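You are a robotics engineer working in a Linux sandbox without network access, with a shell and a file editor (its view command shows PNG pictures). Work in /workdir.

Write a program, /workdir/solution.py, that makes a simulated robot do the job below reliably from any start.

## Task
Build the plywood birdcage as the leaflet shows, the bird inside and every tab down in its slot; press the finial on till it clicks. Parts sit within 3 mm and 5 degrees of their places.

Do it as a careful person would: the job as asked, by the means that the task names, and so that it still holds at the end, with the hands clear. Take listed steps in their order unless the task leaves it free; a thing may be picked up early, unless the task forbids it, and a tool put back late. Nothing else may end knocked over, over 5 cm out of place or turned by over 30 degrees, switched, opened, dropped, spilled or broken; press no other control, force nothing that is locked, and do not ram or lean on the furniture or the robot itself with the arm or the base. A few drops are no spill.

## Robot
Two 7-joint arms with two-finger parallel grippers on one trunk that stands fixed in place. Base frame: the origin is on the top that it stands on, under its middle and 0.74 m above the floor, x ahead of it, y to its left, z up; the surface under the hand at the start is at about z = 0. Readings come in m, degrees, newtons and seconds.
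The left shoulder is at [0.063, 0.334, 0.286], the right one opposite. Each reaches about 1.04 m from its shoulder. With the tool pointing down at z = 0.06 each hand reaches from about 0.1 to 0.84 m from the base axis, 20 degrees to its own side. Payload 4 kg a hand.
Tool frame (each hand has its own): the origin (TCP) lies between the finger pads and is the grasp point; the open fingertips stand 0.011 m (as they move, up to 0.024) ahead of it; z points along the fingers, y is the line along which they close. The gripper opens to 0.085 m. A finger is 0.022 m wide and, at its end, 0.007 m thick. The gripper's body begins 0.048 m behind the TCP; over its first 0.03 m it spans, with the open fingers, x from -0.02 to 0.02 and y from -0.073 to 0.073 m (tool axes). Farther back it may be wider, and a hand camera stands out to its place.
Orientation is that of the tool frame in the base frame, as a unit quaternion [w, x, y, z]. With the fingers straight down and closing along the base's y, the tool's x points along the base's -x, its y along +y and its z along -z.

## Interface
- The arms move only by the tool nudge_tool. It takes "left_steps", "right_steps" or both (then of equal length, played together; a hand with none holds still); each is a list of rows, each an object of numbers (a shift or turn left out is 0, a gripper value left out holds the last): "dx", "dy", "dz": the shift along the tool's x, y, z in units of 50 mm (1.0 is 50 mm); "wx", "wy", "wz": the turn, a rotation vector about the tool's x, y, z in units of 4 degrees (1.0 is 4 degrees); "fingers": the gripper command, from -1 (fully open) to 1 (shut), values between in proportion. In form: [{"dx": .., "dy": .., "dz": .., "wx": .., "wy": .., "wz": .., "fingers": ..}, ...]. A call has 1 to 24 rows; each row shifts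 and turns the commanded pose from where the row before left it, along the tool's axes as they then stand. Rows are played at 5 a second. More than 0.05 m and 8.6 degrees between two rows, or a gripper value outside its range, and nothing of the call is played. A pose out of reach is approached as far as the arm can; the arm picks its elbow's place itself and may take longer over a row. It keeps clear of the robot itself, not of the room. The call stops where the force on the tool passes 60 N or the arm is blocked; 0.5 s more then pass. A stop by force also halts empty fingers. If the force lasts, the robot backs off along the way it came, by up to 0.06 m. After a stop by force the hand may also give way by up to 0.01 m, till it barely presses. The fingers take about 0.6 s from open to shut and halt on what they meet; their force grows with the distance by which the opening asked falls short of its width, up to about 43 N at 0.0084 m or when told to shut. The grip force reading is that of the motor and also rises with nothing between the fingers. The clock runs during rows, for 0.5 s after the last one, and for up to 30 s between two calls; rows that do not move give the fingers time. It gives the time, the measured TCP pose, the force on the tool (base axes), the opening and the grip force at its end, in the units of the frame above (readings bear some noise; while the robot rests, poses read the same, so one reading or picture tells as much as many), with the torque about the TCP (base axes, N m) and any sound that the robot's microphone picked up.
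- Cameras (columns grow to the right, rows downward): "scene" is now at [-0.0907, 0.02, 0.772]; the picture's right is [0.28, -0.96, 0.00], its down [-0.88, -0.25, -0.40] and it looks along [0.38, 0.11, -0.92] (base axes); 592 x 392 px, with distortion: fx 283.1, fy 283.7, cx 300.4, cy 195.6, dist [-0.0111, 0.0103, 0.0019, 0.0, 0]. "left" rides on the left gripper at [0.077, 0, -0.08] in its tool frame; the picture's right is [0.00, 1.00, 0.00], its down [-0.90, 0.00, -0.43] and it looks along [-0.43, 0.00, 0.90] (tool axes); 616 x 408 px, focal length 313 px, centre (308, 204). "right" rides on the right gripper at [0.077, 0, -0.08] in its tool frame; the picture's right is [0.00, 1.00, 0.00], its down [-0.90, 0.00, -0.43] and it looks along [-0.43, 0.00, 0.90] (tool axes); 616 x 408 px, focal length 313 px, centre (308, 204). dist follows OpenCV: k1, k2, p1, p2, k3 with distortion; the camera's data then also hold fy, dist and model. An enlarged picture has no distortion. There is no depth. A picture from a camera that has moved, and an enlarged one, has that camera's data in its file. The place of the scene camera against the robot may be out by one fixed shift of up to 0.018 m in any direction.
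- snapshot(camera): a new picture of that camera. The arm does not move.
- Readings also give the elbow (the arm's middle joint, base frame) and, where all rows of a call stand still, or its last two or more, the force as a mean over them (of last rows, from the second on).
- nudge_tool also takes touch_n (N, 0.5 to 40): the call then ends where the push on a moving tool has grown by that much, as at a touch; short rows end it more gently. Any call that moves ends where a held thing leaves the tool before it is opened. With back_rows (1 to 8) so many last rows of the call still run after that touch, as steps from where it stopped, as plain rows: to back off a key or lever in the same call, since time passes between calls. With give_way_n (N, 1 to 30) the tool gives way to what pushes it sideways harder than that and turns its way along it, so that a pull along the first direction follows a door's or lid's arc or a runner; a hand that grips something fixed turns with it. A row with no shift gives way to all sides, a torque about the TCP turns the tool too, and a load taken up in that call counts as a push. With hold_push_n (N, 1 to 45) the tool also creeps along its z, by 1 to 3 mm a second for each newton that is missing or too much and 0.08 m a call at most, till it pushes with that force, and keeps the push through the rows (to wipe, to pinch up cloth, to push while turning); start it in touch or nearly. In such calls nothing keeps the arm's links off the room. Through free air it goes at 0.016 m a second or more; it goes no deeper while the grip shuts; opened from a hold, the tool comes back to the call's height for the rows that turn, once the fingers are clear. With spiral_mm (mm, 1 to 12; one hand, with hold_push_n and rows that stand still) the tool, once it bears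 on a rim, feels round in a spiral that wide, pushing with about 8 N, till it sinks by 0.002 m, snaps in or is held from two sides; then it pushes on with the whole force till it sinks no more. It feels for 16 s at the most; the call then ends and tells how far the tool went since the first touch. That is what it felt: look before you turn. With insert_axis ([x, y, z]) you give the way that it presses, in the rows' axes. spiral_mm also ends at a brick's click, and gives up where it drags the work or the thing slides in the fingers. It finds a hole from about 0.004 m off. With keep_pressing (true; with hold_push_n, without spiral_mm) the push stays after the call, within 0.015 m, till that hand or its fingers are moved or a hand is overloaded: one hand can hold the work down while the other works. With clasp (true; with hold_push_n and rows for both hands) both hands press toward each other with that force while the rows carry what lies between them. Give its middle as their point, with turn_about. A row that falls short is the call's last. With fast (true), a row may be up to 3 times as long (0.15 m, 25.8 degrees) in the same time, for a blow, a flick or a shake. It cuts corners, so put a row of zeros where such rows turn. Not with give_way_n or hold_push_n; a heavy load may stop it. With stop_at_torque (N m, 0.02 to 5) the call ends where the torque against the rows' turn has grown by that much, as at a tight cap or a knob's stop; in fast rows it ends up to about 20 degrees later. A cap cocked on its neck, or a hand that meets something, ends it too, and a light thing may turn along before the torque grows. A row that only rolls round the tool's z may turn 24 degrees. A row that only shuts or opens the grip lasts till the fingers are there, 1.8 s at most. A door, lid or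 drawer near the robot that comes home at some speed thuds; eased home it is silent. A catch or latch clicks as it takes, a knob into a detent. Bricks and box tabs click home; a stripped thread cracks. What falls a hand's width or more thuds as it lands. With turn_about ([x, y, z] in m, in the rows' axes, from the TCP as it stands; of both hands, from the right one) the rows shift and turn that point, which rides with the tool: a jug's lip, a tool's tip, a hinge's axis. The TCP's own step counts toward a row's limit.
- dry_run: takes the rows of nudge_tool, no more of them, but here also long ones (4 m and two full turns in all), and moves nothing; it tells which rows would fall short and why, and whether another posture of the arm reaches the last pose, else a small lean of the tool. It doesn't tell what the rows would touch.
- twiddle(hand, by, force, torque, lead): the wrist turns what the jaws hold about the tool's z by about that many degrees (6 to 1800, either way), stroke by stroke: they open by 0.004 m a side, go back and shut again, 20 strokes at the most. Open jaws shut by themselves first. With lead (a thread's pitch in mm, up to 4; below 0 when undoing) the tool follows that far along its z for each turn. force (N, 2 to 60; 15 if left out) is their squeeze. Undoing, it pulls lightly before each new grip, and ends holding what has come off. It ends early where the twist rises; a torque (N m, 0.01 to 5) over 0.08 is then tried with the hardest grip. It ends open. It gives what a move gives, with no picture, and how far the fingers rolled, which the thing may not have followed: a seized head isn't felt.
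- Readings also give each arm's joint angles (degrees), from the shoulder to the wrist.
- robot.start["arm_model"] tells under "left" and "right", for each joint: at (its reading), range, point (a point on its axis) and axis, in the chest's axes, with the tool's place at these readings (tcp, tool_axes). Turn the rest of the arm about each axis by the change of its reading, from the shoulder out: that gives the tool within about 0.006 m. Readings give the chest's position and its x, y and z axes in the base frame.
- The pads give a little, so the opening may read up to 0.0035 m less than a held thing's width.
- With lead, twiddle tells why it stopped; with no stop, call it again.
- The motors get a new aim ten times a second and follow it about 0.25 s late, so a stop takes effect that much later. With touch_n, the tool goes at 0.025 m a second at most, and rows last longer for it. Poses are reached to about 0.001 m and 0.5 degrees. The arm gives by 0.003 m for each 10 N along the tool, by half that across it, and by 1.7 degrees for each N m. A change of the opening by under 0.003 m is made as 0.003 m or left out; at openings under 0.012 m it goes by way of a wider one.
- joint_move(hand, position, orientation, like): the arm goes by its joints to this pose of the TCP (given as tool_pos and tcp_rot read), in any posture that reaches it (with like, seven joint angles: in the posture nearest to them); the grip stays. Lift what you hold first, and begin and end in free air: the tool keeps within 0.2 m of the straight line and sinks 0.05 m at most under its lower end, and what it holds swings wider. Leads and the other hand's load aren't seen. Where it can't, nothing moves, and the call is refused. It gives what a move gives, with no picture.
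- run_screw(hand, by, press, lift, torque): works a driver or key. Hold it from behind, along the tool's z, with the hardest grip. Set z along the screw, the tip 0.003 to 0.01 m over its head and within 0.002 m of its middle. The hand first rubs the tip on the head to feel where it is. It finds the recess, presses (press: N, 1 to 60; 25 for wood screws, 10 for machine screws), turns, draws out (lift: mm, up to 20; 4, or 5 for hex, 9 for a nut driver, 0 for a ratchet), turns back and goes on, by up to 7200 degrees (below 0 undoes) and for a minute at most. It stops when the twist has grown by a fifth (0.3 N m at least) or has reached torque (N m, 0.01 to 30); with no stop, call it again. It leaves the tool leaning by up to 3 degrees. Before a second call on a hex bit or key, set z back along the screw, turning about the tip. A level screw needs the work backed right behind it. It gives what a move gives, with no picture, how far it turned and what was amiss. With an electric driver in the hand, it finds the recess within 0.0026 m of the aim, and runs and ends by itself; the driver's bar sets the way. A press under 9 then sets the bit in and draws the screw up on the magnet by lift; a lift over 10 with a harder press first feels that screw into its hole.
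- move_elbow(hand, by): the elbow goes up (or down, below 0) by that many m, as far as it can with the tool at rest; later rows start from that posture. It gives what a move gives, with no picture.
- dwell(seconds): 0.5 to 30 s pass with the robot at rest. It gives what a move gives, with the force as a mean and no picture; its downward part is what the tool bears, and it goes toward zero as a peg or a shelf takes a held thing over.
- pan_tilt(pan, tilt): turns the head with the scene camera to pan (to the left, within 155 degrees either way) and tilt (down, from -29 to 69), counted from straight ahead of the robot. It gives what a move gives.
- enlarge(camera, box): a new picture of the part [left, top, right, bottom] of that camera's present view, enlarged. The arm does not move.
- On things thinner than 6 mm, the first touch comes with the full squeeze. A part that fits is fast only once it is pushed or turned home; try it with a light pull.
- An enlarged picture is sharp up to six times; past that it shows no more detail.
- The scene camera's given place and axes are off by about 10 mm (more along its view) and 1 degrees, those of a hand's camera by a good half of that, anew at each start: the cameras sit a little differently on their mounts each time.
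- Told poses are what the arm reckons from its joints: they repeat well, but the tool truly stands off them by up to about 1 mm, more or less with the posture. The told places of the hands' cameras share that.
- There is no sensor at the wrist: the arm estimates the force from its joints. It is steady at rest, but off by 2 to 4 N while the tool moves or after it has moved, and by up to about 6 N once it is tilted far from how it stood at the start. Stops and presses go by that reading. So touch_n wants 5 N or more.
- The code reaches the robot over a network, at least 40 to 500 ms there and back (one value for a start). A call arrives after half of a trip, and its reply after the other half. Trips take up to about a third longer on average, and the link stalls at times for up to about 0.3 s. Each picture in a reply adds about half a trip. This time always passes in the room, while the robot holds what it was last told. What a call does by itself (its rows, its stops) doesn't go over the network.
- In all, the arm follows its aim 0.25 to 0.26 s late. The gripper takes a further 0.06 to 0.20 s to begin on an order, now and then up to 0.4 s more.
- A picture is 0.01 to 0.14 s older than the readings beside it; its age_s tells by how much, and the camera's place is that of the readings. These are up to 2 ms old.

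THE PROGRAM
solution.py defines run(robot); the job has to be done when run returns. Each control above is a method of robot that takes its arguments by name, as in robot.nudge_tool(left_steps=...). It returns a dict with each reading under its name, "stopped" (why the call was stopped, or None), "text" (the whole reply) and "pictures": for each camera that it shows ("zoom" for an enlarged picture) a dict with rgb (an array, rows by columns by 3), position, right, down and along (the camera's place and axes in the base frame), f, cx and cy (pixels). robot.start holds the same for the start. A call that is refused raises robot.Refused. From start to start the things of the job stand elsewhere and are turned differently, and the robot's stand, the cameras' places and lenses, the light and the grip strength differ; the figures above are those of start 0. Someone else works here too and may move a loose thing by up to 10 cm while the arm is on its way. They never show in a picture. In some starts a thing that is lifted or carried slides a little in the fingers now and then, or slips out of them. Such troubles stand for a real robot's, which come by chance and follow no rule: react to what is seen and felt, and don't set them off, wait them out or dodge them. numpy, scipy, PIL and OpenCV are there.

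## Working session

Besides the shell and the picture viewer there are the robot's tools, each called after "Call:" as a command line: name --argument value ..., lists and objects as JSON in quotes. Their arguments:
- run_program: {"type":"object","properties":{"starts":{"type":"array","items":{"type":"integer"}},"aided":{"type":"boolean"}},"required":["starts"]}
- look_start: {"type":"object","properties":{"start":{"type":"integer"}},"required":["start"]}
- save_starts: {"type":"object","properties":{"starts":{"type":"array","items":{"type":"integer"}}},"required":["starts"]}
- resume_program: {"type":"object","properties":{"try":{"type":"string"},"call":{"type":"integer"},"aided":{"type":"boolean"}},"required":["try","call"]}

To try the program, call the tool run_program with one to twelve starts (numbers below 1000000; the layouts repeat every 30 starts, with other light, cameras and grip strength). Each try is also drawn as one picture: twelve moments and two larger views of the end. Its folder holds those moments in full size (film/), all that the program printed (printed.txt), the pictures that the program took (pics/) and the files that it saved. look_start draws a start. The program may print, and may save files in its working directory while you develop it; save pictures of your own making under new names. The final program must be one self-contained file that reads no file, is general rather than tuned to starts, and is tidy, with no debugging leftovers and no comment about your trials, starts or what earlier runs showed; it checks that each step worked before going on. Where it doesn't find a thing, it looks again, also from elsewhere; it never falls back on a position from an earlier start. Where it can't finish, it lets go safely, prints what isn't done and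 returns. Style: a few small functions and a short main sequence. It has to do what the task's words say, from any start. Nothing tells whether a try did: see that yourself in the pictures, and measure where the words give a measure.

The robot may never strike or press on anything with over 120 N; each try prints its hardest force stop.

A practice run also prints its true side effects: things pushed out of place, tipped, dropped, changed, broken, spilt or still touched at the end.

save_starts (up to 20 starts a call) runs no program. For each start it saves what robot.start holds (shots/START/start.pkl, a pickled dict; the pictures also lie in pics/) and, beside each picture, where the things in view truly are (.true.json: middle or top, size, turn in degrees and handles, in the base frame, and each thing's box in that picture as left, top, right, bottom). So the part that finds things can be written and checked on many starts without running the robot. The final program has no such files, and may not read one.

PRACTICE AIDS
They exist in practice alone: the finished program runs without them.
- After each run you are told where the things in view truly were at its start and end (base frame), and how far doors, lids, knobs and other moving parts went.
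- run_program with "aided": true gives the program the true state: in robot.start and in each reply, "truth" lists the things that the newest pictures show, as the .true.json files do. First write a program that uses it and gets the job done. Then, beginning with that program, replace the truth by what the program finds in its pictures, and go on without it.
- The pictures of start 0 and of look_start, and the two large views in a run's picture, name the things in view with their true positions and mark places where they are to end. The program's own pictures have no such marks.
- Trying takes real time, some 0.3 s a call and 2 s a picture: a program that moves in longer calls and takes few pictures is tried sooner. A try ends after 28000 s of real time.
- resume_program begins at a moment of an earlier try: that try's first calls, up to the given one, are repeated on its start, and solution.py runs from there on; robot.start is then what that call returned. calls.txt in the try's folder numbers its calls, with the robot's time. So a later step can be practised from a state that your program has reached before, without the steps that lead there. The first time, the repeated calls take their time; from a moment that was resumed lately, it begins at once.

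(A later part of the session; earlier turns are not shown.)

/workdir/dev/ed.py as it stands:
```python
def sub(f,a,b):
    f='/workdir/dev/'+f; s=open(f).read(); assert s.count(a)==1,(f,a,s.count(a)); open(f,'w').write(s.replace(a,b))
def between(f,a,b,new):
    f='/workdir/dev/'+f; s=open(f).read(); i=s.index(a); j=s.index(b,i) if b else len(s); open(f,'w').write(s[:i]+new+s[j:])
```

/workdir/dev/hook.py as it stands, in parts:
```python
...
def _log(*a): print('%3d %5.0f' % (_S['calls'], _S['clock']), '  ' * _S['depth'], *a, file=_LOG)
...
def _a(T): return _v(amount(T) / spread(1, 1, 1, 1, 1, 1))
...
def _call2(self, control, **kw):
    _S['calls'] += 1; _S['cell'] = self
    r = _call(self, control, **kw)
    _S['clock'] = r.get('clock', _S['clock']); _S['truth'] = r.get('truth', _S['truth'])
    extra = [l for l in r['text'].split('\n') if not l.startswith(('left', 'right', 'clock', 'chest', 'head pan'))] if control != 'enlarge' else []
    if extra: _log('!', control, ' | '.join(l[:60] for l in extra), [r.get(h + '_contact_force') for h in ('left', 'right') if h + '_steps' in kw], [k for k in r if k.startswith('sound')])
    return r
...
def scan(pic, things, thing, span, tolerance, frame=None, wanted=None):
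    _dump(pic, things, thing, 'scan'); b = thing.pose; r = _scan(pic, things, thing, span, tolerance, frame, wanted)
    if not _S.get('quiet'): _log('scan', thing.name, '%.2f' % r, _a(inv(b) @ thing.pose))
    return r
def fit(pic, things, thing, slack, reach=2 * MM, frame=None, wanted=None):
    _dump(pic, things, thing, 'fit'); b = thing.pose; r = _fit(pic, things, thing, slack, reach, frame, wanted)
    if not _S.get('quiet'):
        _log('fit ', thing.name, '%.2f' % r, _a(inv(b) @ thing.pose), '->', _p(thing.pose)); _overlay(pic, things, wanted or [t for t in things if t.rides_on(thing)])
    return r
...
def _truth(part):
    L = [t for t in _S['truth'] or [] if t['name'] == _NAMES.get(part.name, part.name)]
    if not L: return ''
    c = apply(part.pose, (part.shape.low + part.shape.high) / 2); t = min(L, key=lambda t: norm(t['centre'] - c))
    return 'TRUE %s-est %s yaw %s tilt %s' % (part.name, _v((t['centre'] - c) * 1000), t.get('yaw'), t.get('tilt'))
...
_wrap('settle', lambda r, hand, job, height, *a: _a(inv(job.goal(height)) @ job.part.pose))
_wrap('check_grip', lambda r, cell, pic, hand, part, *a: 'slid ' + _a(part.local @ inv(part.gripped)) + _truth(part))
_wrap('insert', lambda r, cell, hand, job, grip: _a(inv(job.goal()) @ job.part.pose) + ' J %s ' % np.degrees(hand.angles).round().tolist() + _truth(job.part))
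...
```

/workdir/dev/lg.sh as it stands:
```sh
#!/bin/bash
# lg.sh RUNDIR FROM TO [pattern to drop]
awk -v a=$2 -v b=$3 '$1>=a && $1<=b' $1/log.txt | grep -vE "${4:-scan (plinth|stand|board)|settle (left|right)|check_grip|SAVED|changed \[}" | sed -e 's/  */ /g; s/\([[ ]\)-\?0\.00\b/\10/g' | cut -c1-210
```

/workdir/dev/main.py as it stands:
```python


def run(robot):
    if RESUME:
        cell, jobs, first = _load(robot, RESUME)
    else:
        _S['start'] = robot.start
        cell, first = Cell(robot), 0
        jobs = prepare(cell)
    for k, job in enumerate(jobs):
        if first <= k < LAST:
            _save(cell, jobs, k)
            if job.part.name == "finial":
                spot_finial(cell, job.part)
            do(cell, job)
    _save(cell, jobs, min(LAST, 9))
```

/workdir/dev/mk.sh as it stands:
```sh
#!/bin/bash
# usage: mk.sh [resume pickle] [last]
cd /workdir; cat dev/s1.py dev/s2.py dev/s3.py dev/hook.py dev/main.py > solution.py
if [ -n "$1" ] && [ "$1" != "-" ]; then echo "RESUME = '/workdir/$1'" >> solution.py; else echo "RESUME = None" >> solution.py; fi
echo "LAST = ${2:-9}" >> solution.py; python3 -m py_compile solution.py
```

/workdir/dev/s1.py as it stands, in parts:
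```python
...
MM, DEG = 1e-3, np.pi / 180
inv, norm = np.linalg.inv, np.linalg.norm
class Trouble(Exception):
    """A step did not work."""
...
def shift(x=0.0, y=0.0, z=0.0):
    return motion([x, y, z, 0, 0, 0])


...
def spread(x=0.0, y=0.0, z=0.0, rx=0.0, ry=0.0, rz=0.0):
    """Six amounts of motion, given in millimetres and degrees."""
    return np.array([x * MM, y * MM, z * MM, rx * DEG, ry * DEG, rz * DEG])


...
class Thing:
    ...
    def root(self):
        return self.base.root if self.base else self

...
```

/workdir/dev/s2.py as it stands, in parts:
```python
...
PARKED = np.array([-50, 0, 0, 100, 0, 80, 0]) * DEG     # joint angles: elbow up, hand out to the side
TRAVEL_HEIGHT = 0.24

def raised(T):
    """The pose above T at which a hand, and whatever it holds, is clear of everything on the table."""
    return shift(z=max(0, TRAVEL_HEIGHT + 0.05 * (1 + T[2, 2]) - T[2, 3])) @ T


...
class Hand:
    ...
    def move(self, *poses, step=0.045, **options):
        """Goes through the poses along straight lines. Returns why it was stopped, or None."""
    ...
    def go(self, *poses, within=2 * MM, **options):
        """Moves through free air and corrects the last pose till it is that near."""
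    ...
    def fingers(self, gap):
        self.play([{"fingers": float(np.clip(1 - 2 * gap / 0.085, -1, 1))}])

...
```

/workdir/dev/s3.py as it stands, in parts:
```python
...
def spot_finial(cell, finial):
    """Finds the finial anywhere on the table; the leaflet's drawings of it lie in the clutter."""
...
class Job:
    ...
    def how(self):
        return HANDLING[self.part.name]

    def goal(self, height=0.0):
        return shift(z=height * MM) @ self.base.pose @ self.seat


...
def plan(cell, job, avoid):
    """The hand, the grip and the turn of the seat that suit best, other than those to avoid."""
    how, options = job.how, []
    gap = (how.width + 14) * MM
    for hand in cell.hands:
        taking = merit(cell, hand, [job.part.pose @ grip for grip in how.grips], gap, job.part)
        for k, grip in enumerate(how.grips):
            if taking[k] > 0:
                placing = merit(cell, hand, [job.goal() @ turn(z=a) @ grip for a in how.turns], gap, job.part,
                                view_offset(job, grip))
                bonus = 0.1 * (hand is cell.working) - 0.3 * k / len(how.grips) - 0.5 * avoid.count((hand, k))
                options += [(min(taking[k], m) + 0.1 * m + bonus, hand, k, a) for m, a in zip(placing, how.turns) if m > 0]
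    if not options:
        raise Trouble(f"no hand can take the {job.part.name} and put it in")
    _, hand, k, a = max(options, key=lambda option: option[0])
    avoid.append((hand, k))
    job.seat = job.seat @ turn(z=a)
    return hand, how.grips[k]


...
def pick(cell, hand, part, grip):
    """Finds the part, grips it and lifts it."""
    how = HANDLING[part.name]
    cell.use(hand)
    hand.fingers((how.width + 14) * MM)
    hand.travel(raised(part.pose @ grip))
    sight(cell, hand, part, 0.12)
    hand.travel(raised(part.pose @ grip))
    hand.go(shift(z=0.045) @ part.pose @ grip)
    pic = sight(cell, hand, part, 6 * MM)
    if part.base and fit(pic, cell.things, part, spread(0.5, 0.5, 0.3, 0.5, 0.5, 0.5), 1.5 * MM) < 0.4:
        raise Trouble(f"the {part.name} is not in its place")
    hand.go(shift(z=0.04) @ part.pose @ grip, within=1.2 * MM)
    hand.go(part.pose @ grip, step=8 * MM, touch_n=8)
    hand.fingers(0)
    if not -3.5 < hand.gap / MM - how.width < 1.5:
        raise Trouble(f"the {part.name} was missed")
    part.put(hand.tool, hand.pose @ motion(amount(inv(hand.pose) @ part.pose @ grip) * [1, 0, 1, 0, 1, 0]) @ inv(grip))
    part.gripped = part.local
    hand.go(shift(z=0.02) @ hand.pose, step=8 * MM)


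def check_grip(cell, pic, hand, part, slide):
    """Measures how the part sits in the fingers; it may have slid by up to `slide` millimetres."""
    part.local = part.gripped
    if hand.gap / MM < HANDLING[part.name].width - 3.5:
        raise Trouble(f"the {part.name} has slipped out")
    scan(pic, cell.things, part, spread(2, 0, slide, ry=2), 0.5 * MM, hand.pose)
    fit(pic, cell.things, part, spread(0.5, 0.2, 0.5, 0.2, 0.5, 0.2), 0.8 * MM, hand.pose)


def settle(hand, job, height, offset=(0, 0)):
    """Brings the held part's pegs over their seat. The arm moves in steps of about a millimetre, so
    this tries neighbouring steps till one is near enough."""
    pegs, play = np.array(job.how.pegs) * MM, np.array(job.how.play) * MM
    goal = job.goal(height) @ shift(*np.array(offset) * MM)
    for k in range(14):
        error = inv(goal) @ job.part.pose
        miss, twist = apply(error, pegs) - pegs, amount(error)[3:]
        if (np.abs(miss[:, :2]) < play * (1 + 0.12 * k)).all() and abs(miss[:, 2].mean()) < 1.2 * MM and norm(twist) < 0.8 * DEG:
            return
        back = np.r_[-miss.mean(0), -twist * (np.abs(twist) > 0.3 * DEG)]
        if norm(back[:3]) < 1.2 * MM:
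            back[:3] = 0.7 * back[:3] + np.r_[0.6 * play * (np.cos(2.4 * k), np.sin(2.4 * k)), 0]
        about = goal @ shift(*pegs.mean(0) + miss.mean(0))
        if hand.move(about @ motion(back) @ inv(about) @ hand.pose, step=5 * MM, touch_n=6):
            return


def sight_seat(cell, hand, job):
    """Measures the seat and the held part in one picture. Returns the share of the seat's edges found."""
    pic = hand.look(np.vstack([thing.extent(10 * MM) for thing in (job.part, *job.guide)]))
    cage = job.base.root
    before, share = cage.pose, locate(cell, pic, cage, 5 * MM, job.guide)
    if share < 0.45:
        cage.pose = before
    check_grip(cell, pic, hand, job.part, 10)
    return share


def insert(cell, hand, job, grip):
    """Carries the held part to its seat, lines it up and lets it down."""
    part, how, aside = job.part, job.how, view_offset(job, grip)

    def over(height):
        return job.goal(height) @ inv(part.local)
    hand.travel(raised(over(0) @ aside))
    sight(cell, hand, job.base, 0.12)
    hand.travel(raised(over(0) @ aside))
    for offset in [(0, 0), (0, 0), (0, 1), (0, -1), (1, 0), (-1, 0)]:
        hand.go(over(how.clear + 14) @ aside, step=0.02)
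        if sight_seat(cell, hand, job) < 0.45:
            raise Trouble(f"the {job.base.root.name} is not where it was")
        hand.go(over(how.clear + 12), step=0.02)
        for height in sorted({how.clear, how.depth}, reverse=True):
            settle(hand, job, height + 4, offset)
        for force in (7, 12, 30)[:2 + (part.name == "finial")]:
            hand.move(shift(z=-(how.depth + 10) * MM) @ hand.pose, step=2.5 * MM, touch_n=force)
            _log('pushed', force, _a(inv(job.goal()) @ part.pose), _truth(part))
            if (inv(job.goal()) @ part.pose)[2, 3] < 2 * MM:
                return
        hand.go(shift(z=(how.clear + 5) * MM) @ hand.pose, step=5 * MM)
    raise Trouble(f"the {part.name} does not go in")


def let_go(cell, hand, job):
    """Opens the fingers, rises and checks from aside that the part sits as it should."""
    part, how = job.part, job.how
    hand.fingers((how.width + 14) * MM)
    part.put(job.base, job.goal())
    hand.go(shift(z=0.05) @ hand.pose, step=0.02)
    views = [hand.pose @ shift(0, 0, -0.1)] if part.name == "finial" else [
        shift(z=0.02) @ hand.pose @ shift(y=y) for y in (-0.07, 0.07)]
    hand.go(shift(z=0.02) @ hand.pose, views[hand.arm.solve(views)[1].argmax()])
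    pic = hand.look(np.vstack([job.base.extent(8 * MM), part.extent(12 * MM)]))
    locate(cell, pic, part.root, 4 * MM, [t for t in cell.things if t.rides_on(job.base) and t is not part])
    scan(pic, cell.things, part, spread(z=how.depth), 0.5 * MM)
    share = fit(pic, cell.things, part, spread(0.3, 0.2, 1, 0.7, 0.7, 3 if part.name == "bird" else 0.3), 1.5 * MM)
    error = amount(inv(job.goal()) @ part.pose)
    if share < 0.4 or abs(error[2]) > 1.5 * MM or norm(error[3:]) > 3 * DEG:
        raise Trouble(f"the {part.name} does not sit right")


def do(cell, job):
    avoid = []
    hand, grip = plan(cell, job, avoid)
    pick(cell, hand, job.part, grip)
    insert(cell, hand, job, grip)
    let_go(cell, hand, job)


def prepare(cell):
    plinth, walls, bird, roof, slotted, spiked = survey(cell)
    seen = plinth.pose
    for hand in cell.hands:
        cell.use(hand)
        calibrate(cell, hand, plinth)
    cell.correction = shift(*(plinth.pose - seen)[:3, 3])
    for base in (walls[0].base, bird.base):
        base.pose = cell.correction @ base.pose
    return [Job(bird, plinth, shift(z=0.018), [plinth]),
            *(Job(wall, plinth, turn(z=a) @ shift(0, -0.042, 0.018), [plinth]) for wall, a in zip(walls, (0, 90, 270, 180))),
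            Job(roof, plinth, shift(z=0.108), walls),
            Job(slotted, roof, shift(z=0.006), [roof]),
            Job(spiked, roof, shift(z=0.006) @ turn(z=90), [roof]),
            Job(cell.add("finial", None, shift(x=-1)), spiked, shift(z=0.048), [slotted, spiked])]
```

```bash
cd /workdir && python3 - <<'E'
exec(open('/workdir/dev/ed.py').read())
sub('s2.py','TRAVEL_HEIGHT = 0.24','TRAVEL_HEIGHT = 0.26')
sub('s3.py','''    part.gripped = part.local
    hand.go(shift(z=0.02) @ hand.pose, step=8 * MM)
''','''    hand.go(shift(z=0.04) @ hand.pose, step=8 * MM)
''')
between('s3.py','def check_grip','def settle','''def check_grip(cell, pic, hand, part):
    """Measures how the part sits in the fingers, but for its height."""
    frame = shift(*(hand.pose - part.pose)[:3, 3]) @ part.pose
    if part.name == "finial":
        scan(pic, cell.things, part, spread(3, 0, 4, ry=15), 0.5 * MM, hand.pose)
        return fit(pic, cell.things, part, spread(1, 0.2, 1, 0.5, 3, 0.5), 0.8 * MM, hand.pose)
    scan(pic, cell.things, part, spread(3, ry=3), 0.4 * MM, frame)
    return fit(pic, cell.things, part, spread(0.5, 0.2, 0.05, 0.2, 0.5, 0.2), 0.8 * MM, frame)


def lower(hand, job, height, force):
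    """Lets the held part straight down till it touches, at most to 6 mm under `height`. Returns
    its height over its seat, in millimetres."""
    def now():
        return (job.part.pose - job.goal())[2, 3] / MM
    hand.move(shift(z=(height - 6 - now()) * MM) @ hand.pose, step=2.5 * MM, touch_n=force)
    _log('lowered', force, _a(inv(job.goal()) @ job.part.pose), _truth(job.part))
    return now()


def feel_slide(hand, job):
    """Sets the held part down beside its seat, to feel how far it has slid in the fingers."""
    part, clear = job.part, job.how.clear
    outward = -1 if inv(job.seat)[1, 3] > 0 else 1
    hand.go(job.goal(clear + 28) @ shift(6 * MM, outward * 6 * MM) @ inv(part.local), step=0.02, touch_n=10)
    slide = lower(hand, job, clear, 7) - clear - 0.5
    if slide < -5:
        raise Trouble(f"the {part.name} met nothing beside its seat")
    part.pose = shift(z=-slide * MM) @ part.pose
    hand.go(shift(z=0.012) @ hand.pose)


''')
sub('s3.py','check_grip(cell, pic, hand, job.part, 10)','check_grip(cell, pic, hand, job.part)')
between('s3.py','    for offset in [(0, 0), (0, 0), (0, 1)','def let_go','''    for offset in [(0, 0), (0, 0), (0, 1), (0, -1), (1.5, 0), (-1.5, 0)]:
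        if part.name != "finial":
            feel_slide(hand, job)
        hand.go(over(how.clear + 12) @ aside, step=0.02)
        if sight_seat(cell, hand, job) < 0.45:
            raise Trouble(f"the {job.base.root.name} is not where it was")
        hand.go(over(how.clear + 8), step=0.02)
        for height in sorted({how.clear, how.depth}, reverse=True):
            settle(hand, job, height + 4, offset)
        if any(lower(hand, job, 0, force) < 2.2 for force in (7, 12, 30)[:2 + (part.name == "finial")]):
            return
        hand.go(shift(z=(how.clear + 5) * MM) @ hand.pose, step=5 * MM)
    raise Trouble(f"the {part.name} does not go in")


''')
sub('hook.py',"'slid ' + _a(part.local @ inv(part.gripped)) + _truth(part))","_truth(part))")
sub('hook.py',"any_placeholder" if 0 else "' | '.join(l[:60] for l in extra)","' | '.join(l[:130] for l in extra if 'changed by as much' not in l)")
sub('hook.py',"    if extra: _log","    if [l for l in extra if 'changed by as much' not in l]: _log")
E
dev/mk.sh runs/021_start2/job4.pkl 9; grep SAVED runs/021_start2/log.txt
```

```text
 43    88  SAVED job 0 at call 43
 65   120  SAVED job 1 at call 65
 86   147  SAVED job 2 at call 86
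118   188  SAVED job 3 at call 118
139   218  SAVED job 4 at call 139
```

Call:
resume_program --try "021_start2" --call 139 --aided true

```text
start 2: the program crashed; ended at 239 s after 10 calls; force stops 0; side effects: none; picture: runs/022_start2/film.png
truly, at the start (base frame, m): cage plinth middle [0.249, 0.085, 0.009], turned -171.0 degrees; cage door middle [0.248, 0.294, 0.06], turned -98.0 degrees; cage side middle [0.308, 0.285, 0.06], turned -98.0 degrees; cage side middle [0.367, 0.276, 0.06], turned -98.0 degrees; cage side middle [0.426, 0.268, 0.06], turned -98.0 degrees; yellow bird middle [0.298, -0.064, 0.04], turned -88.0 degrees; roof frame middle [0.209, -0.093, 0.025], turned -88.0 degrees; slotted arch middle [0.354, -0.088, 0.035], turned -88.0 degrees; spiked arch middle [0.414, -0.086, 0.04], turned -88.0 degrees; yellow finial middle [0.496, -0.203, 0.008], turned 108.0 degrees; slotted stand middle [0.337, 0.281, 0.009], turned -98.0 degrees; birdcage leaflet middle [0.621, 0.073, 0.133], turned -84.0 degrees; parts board middle [0.291, -0.09, 0.011], turned -88.0 degrees; button tin middle [0.383, 0.65, 0.008], turned -110.0 degrees; dark arm middle [0.388, -0.318, 0.008], turned 0.0 degrees; tape dispenser middle [0.678, 0.58, 0.036], turned -76.0 degrees
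truly, at the end (base frame, m): cage plinth middle [0.25, 0.084, 0.009], turned -170.0 degrees; cage door middle [0.208, 0.077, 0.06], turned -80.0 degrees; cage side middle [0.257, 0.043, 0.06], turned 10.0 degrees; cage side middle [0.243, 0.126, 0.06], turned -170.0 degrees; cage side middle [0.426, 0.267, 0.06], turned -98.0 degrees; yellow bird middle [0.25, 0.085, 0.044], turned -80.0 degrees; roof frame middle [0.209, -0.093, 0.025], turned -88.0 degrees; slotted arch middle [0.354, -0.088, 0.035], turned -88.0 degrees; spiked arch middle [0.414, -0.086, 0.04], turned -88.0 degrees; yellow finial middle [0.496, -0.203, 0.008], turned 108.0 degrees; slotted stand middle [0.337, 0.281, 0.009], turned -98.0 degrees; birdcage leaflet middle [0.621, 0.073, 0.133], turned -84.0 degrees; winder foot middle [0.368, -0.623, 0.01], turned -90.0 degrees; cross foot middle [0.368, -0.448, 0.01], turned 0.0 degrees; pale arm middle [0.388, -0.383, 0.008], turned 0.0 degrees; parts board middle [0.291, -0.09, 0.011], turned -88.0 degrees
truly, parts that move: pink mailer right front ear turns from 90 (shut) to 0 (open) degrees: -0 at the start, -0 to -0 on the way, -0 at the end
Traceback (most recent call last):
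  File "solution.py", line 1135, in run
    do(cell, job)
    ~~^^^^^^^^^^^
  File "solution.py", line 1008, in do
    pick(cell, hand, job.part, grip)
    ~~~~^^^^^^^^^^^^^^^^^^^^^^^^^^^^
  File "solution.py", line 1090, in g
    try: r = f(*a, **k)
             ~^^^^^^^^^
  File "solution.py", line 899, in pick
    hand.go(shift(z=0.04) @ hand.pose, step=8 * MM)
    ~~~~~~~^^^^^^^^^^^^^^^^^^^^^^^^^^^^^^^^^^^^^^^^
  File "solution.py", line 496, in go
    raise Trouble(f"the {self.side} hand was stopped ({stopped})")
<run_path>.Trouble: the left hand was stopped (stopped in row 6 (left hand): the held thing left the tool; the commanded pose is now the measured one)
```

```bash
cd /workdir; dev/lg.sh runs/022_start2 60 450 'scan (plinth|stand|board)|settle (left|right)|check_grip|SAVED|plan '
```

```text
139 0 = left grip [0 0 87.00 180.00 0 180.00] seat [0 42.00 18.00 0 0 180.00] calls 0
139 0 pick left side
143 230 best stand [0.91 0.91] [338.03 281.28 0.01 0.02 0 -98.35]
145 232 fit stand 0.75 [0.07 -0.02 -0.19 0.03 0 -0.01] -> [338.01 281.22 -0.19 0.03 0 -98.36]
145 232 fit side 0.62 [0.21 0.59 0.04 0.45 -0.12 0.01] -> [427.59 267.83 17.91 0.48 -0.11 -98.36]
149 239 ! nudge_tool stopped in row 6 (left hand): the held thing left the tool; the commanded pose is now the measured one [[2.2, -0.9, 0.6]] []
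149 239 TROUBLE the left hand was stopped (stopped in row 6 (left hand): the held thing left the tool; the commanded pose is now the measured one)
```

```bash
cd /workdir && python3 - <<'E'
exec(open('/workdir/dev/ed.py').read())
between('s3.py','def do(cell','def prepare','''def regroup(cell, job, home):
    """After a step has failed: lifts the hand clear, and finds everything afresh."""
    hand, part = cell.working, job.part
    if part.base is hand.tool and hand.gap / MM < job.how.width - 3:
        part.base, part.local = home
    if part.base is not hand.tool:
        hand.fingers(max(hand.gap, (job.how.width + 14) * MM))
    hand.go(raised(hand.pose), step=0.02)


def do(cell, job):
    """Puts a part in its seat, in several attempts if need be."""
    part, avoid, home = job.part, [], (job.part.base, job.part.local)
    for _ in range(6):
        try:
            if part.base is not cell.working.tool:
                if part.name == "finial":
                    spot_finial(cell, part)
                hand, grip = plan(cell, job, avoid)
                pick(cell, hand, part, grip)
            insert(cell, hand, job, grip)
            return let_go(cell, hand, job)
        except Trouble as trouble:
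            print(f"{part.name}: {trouble}")
            regroup(cell, job, home)
    raise Trouble(f"the {part.name} could not be put in")


''')
sub('s3.py','''    if part.base and fit(pic, cell.things, part, spread(0.5, 0.5, 0.3, 0.5, 0.5, 0.5), 1.5 * MM) < 0.4:
        raise Trouble(f"the {part.name} is not in its place")
''','''    if part.base:
        scan(pic, cell.things, part, spread(rx=3, ry=2), 0.8 * MM)
        if fit(pic, cell.things, part, spread(0.5, 0.5, 0.3, 0.5, 0.5, 0.5), 1.5 * MM) < 0.4:
            raise Trouble(f"the {part.name} is not in its place")
''')
sub('s3.py','- 0.5 * avoid.count((hand, k))','- 0.05 * avoid.count((hand, k))')
sub('main.py','''            if job.part.name == "finial":
                spot_finial(cell, job.part)
''','')
E
dev/mk.sh runs/021_start2/job4.pkl 9
```

```text
(no output)
```

Call:
resume_program --try "021_start2" --call 139 --aided true

```text
start 2: the program crashed; ended at 433 s after 136 calls; force stops 0; side effects: none; picture: runs/023_start2/film.png
truly, at the start (base frame, m): cage plinth middle [0.249, 0.085, 0.009], turned -171.0 degrees; cage door middle [0.248, 0.294, 0.06], turned -98.0 degrees; cage side middle [0.308, 0.285, 0.06], turned -98.0 degrees; cage side middle [0.367, 0.276, 0.06], turned -98.0 degrees; cage side middle [0.426, 0.268, 0.06], turned -98.0 degrees; yellow bird middle [0.298, -0.064, 0.04], turned -88.0 degrees; roof frame middle [0.209, -0.093, 0.025], turned -88.0 degrees; slotted arch middle [0.354, -0.088, 0.035], turned -88.0 degrees; spiked arch middle [0.414, -0.086, 0.04], turned -88.0 degrees; yellow finial middle [0.496, -0.203, 0.008], turned 108.0 degrees; slotted stand middle [0.337, 0.281, 0.009], turned -98.0 degrees; birdcage leaflet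 middle [0.621, 0.073, 0.133], turned -84.0 degrees; parts board middle [0.291, -0.09, 0.011], turned -88.0 degrees; button tin middle [0.383, 0.65, 0.008], turned -110.0 degrees; dark arm middle [0.388, -0.318, 0.008], turned 0.0 degrees; tape dispenser middle [0.678, 0.58, 0.036], turned -76.0 degrees
truly, at the end (base frame, m): cage plinth middle [0.25, 0.084, 0.009], turned -170.0 degrees; cage door middle [0.209, 0.077, 0.06], turned -80.0 degrees; cage side middle [0.258, 0.043, 0.06], turned 10.0 degrees; cage side middle [0.243, 0.125, 0.06], turned -170.0 degrees; cage side middle [0.292, 0.092, 0.06], turned 100.0 degrees; yellow bird middle [0.25, 0.085, 0.044], turned -80.0 degrees; roof frame middle [0.251, 0.084, 0.111], turned 100.0 degrees; slotted arch middle [0.251, 0.083, 0.135], turned 100.0 degrees; spiked arch middle [0.252, 0.084, 0.14], turned -169.0 degrees; yellow finial middle [0.496, -0.203, 0.008], turned 108.0 degrees; ribbon reel middle [0.268, 0.65, 0.008], turned -75.0 degrees; winder foot middle [0.368, -0.623, 0.01], turned -90.0 degrees; button tin middle [0.383, 0.65, 0.008], turned -110.0 degrees; cross foot middle [0.368, -0.448, 0.01], turned 0.0 degrees; pale arm middle [0.388, -0.383, 0.008], turned 0.0 degrees; red peg middle [0.433, -0.803, 0.031], turned -90.0 degrees
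finial: the finial was not found
finial: the finial was not found
finial: the finial was not found
finial: the finial was not found
finial: the finial was not found
finial: the finial was not found
Traceback (most recent call last):
  File "solution.py", line 1155, in run
    do(cell, job)
    ~~^^^^^^^^^^^
  File "solution.py", line 1032, in do
    raise Trouble(f"the {part.name} could not be put in")
<run_path>.Trouble: the finial could not be put in
```

```bash
cd /workdir; dev/lg.sh runs/023_start2 149 450 'scan (plinth|stand|board)|settle (left|right)|check_grip|SAVED|plan '
```

```text
150 239 = gap 0.0042 inhand [0.21 0 -0.41 0 0.31 0] J [-12.0, 24.0, -28.0, 114.0, 15.0, 46.0, -106.0] TRUE side-est [-1.01 -0.63 -0.41] yaw -98.0 tilt 0 calls 11
150 239 insert left side
153 246 best plinth [0.81 0.81] [251.10 83.91 -0.50 0.01 0 -79.66]
155 256 lowered 7 [6.12 -6.52 13.50 -0.18 0 -0.12] TRUE side-est [-0.58 -0.61 -0.01] yaw 100.0 tilt 0
158 257 fit plinth 0.88 [-0.31 0.35 0.03 0 0 -0.20] -> [250.40 84.11 0.03 0 0 -79.85]
158 257 scan side 0.30 [-0.72 0 0 0 0.23 0]
158 257 fit side 0.45 [0.07 0.56 0 0.08 -0.03 -0.02] -> [292.24 90.48 42.61 0.05 0.19 100.21]
158 257 = TRUE side-est [-0.25 0.38 0.39] yaw 100.0 tilt 0 calls 0
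160 259 = [-0.45 -0.45 -0.32 -0.13 0.04 0.06] calls 1
161 262 lowered 7 [-0.20 -0.19 -0.22 -0.13 0.04 0.06] TRUE side-est [0.13 -0.36 0.19] yaw 100.0 tilt 0
161 262 = [-0.20 -0.19 -0.22 -0.13 0.04 0.06] J [7.0, 34.0, -54.0, 123.0, 41.0, 44.0, -8.0] TRUE side-est [0.13 -0.36 0.19] yaw 100.0 tilt 0 calls 11
161 262 let_go left side
165 265 fit plinth 0.88 [-0.26 0.18 -0.69 0.02 0.10 0.16] -> [250.53 84.39 -0.69 0.02 0.10 -79.69]
165 265 scan side 0.78 [0 0 0 0 0 0]
165 265 fit side 0.94 [-0.29 -0.28 0.65 -0.14 -0.12 -0.25] -> [292.18 91.64 17.97 -0.16 -0.22 100.06]
165 265 = [-0.29 -0.28 0.65 -0.14 -0.12 -0.25]TRUE side-est [-0.09 -0.46 0.03] yaw 100.0 tilt 0 calls 4
165 265 = left grip [0 40.00 18.50 180.00 0 180.00] seat [0 0 108.00 0 0 180.00] calls 0
165 265 pick left roof frame
169 276 best board [0.68 0.66] [292.31 -89.40 1.30 0 0 -87.95]
171 278 fit board 0.68 [-0.57 0.45 1.08 0.03 0 0.09] -> [292.77 -89.81 1.08 0.03 0 -87.86]
171 278 scan roof frame 0.62 [0 0 0 0 0 0]
171 278 fit roof frame 0.61 [0.01 -0.19 -0.20 0.10 -0.03 0] -> [210.12 -92.91 22.84 0.13 -0.03 -87.86]
175 285 = gap 0.0281 inhand [0.58 0 -0.53 0 0.05 0] J [67.0, 36.0, 2.0, 101.0, -2.0, 42.0, -157.0] TRUE roof frame-est [-0.93 -0.62 -1.27] yaw -88.0 tilt 0 calls 10
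175 285 insert left roof frame
178 293 best plinth [0.80 0.80] [252.02 83.96 -0.26 0.01 0 -79.35]
180 304 lowered 7 [5.54 6.30 8.25 -0.08 -0.03 -0.26] TRUE roof frame-est [-0.77 0.75 -0.99] yaw 100.0 tilt 0
183 306 fit plinth 0.92 [-0.43 0.12 0 0.04 0.04 -0.14] -> [251.07 84.22 0 0.04 0.04 -79.49]
183 306 scan roof frame 0.62 [0.54 0 0 0 -0.50 0]
183 306 fit roof frame 0.80 [-0.42 -0.06 0.43 -0.47 0.18 -0.23] -> [361.36 104.50 126.51 -0.48 -0.43 100.31]
183 306 = TRUE roof frame-est [-1.34 -0.48 -0.51] yaw 100.0 tilt 0 calls 0
188 312 = [0.30 0.06 0.81 -0.15 0.16 -0.19] calls 4
189 314 lowered 7 [0.08 0.03 0.69 -0.42 -0.06 -0.19] TRUE roof frame-est [-0.95 0.81 -0.69] yaw 100.0 tilt 0
189 314 = [0.08 0.03 0.69 -0.42 -0.06 -0.19] J [39.0, 17.0, -24.0, 128.0, 12.0, 36.0, 8.0] TRUE roof frame-est [-0.95 0.81 -0.69] yaw 100.0 tilt 0 calls 14
189 314 let_go left roof frame
193 317 fit plinth 0.74 [-0.10 -0.31 -0.13 0.02 0 -0.10] -> [250.75 84.26 -0.13 0.02 0 -79.60]
193 317 scan roof frame 0.65 [0 0 1.00 0 0 0]
193 317 fit roof frame 0.82 [-0.08 -0.01 0.01 -0.15 0.13 0.06] -> [250.73 84.19 108.87 -0.17 0.13 100.47]
193 317 = [-0.08 -0.01 1.01 -0.15 0.13 0.06]TRUE roof frame-est [-0.72 0.81 -0.87] yaw 100.0 tilt 0 calls 4
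193 317 = left grip [0 0 52.00 180.00 0 180.00] seat [0 0 6.00 0 0 0] calls 0
193 317 pick left slotted arch
197 327 best board [0.82 0.82] [293.21 -89.89 0.48 0.02 -0.01 -87.99]
199 329 fit board 0.93 [-0.13 -0.24 0.85 0.03 0.01 0.03] -> [292.97 -89.78 0.85 0.03 0.01 -87.96]
199 329 scan slotted arch 0.80 [0 0 0 0 0 0]
199 329 fit slotted arch 0.88 [0.05 -0.05 0.04 0.09 0.27 -0.05] -> [355.38 -87.60 14.93 0.12 0.27 -88.01]
203 335 = gap 0.0042 inhand [-0.15 0 0.47 0 -0.37 0] J [60.0, 39.0, 8.0, 89.0, -5.0, 52.0, -143.0] TRUE slotted arch-est [-1.28 -0.30 -1.18] yaw -88.0 tilt 0 calls 10
203 335 insert left slotted arch
206 342 best plinth [0.82 0.82] [251.55 84.29 -0.52 0.01 -0.02 -79.74]
208 350 lowered 7 [5.65 6.29 10.97 0.03 -0.18 0.06] TRUE slotted arch-est [-1.24 0.32 -5.88] yaw 100.0 tilt 0
211 351 fit plinth 0.77 [-0.50 -0.40 -0.15 0.01 0 0.14] -> [251.24 83.73 -0.15 0.01 0 -79.60]
211 351 scan slotted arch 0.76 [0 0 0 0 0 0]
211 351 fit slotted arch 0.63 [-0.03 0.30 0 0.07 -0.01 0] -> [251.54 84.33 130.60 -0.03 0.44 99.98]
211 351 = TRUE slotted arch-est [-0.51 0.51 -1.04] yaw 100.0 tilt 0 calls 0
217 356 = [-0.50 0.42 0.13 0.16 -0.26 -0.07] calls 5
218 358 lowered 7 [-0.37 -0.01 -0.27 0.16 -0.26 -0.07] TRUE slotted arch-est [-0.32 -0.24 -1.04] yaw 100.0 tilt 0
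218 358 = [-0.37 -0.01 -0.27 0.16 -0.26 -0.07] J [33.0, 13.0, -22.0, 122.0, 7.0, 46.0, 20.0] TRUE slotted arch-est [-0.32 -0.24 -1.04] yaw 100.0 tilt 0 calls 15
218 358 let_go left slotted arch
222 361 fit plinth 0.80 [-0.39 -0.13 -0.47 -0.01 0 0.09] -> [251.05 84.09 -0.47 -0.01 0 -79.51]
222 361 scan slotted arch 0.63 [0 0 0 0 0 0]
222 361 fit slotted arch 0.79 [-0.40 0.04 -0.15 0.02 -0.26 0.02] -> [251.09 83.63 114.38 -0.12 -0.13 100.57]
222 361 = [-0.40 0.04 -0.15 0.02 -0.26 0.02]TRUE slotted arch-est [-0.05 0.43 -0.83] yaw 100.0 tilt 0 calls 4
222 361 = left grip [18.00 0 46.00 180.00 0 180.00] seat [0 0 6.00 0 0 90.00] calls 0
222 361 pick left spiked arch
226 370 best board [0.79 0.79] [292.96 -90.33 -0.01 0.01 0 -87.94]
228 373 fit board 0.83 [-0.38 0.30 0.60 0.03 0 0.14] -> [293.21 -88.94 0.60 0.03 0 -87.80]
228 373 scan spiked arch 0.82 [0 0 0 0 0 0]
228 373 fit spiked arch 0.92 [0.09 0.07 -0.06 0.18 0.11 -0.01] -> [415.69 -84.33 14.59 0.21 0.11 -87.81]
232 379 = gap 0.0042 inhand [0.18 0 0.34 0 0.11 0] J [58.0, 45.0, 13.0, 79.0, -11.0, 57.0, -134.0] TRUE spiked arch-est [-1.29 -1.01 -0.69] yaw -88.0 tilt 0 calls 10
232 379 insert left spiked arch
234 383 best plinth [0.84 0.84] [251.84 84.56 -0.41 0.01 0 -79.74]
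236 390 lowered 7 [5.13 6.76 22.11 -0.21 0.31 0.23] TRUE spiked arch-est [-1.73 0.11 -1.71] yaw -169.0 tilt 2
239 392 fit plinth 0.86 [0.41 -0.02 -0.30 -0.01 0 0.03] -> [251.90 84.15 -0.30 -0.01 0 -79.71]
239 392 scan spiked arch 0.48 [0.83 0 -0.17 0 -0.55 0]
239 392 fit spiked arch 0.64 [0.44 0.20 -0.08 0.07 -0.26 -0.27] -> [251.30 83.69 146.69 0.64 -0.86 -170.18]
239 392 = TRUE spiked arch-est [-0.64 -0.04 0.31] yaw -170.0 tilt 2 calls 0
244 396 = [0.35 -0.45 -0.43 -0.21 -0.02 -0.06] calls 4
245 397 = [0.06 0.21 0.17 -0.21 -0.02 -0.06] calls 1
246 399 lowered 7 [-0.53 0.82 -1.29 -0.20 0.10 -0.06] TRUE spiked arch-est [-0.48 -0.32 0.58] yaw -169.0 tilt 0
246 399 = [-0.53 0.82 -1.29 -0.20 0.10 -0.06] J [54.0, 12.0, -2.0, 124.0, 2.0, 44.0, -68.0] TRUE spiked arch-est [-0.48 -0.32 0.58] yaw -169.0 tilt 0 calls 14
246 399 let_go left spiked arch
250 402 fit plinth 0.76 [-0.11 -0.20 -0.18 -0.02 -0.01 -0.02] -> [252.85 83.42 -0.18 -0.02 -0.01 -79.73]
250 402 scan spiked arch 0.82 [0 0 0 0 0 0]
250 402 fit spiked arch 0.92 [-0.36 0.12 0.05 0.09 0.03 0.31] -> [253.27 83.32 114.88 0.23 0.16 -169.36]
250 402 = [-0.36 0.12 0.05 0.09 0.03 0.31]TRUE spiked arch-est [-1.18 0.59 -0.88] yaw -169.0 tilt 0 calls 4
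250 402 spot_finial finial
253 411 TROUBLE the finial was not found
255 413 spot_finial finial
257 415 TROUBLE the finial was not found
259 417 spot_finial finial
261 419 TROUBLE the finial was not found
263 421 spot_finial finial
265 423 TROUBLE the finial was not found
267 425 spot_finial finial
269 427 TROUBLE the finial was not found
271 429 spot_finial finial
273 431 TROUBLE the finial was not found
```

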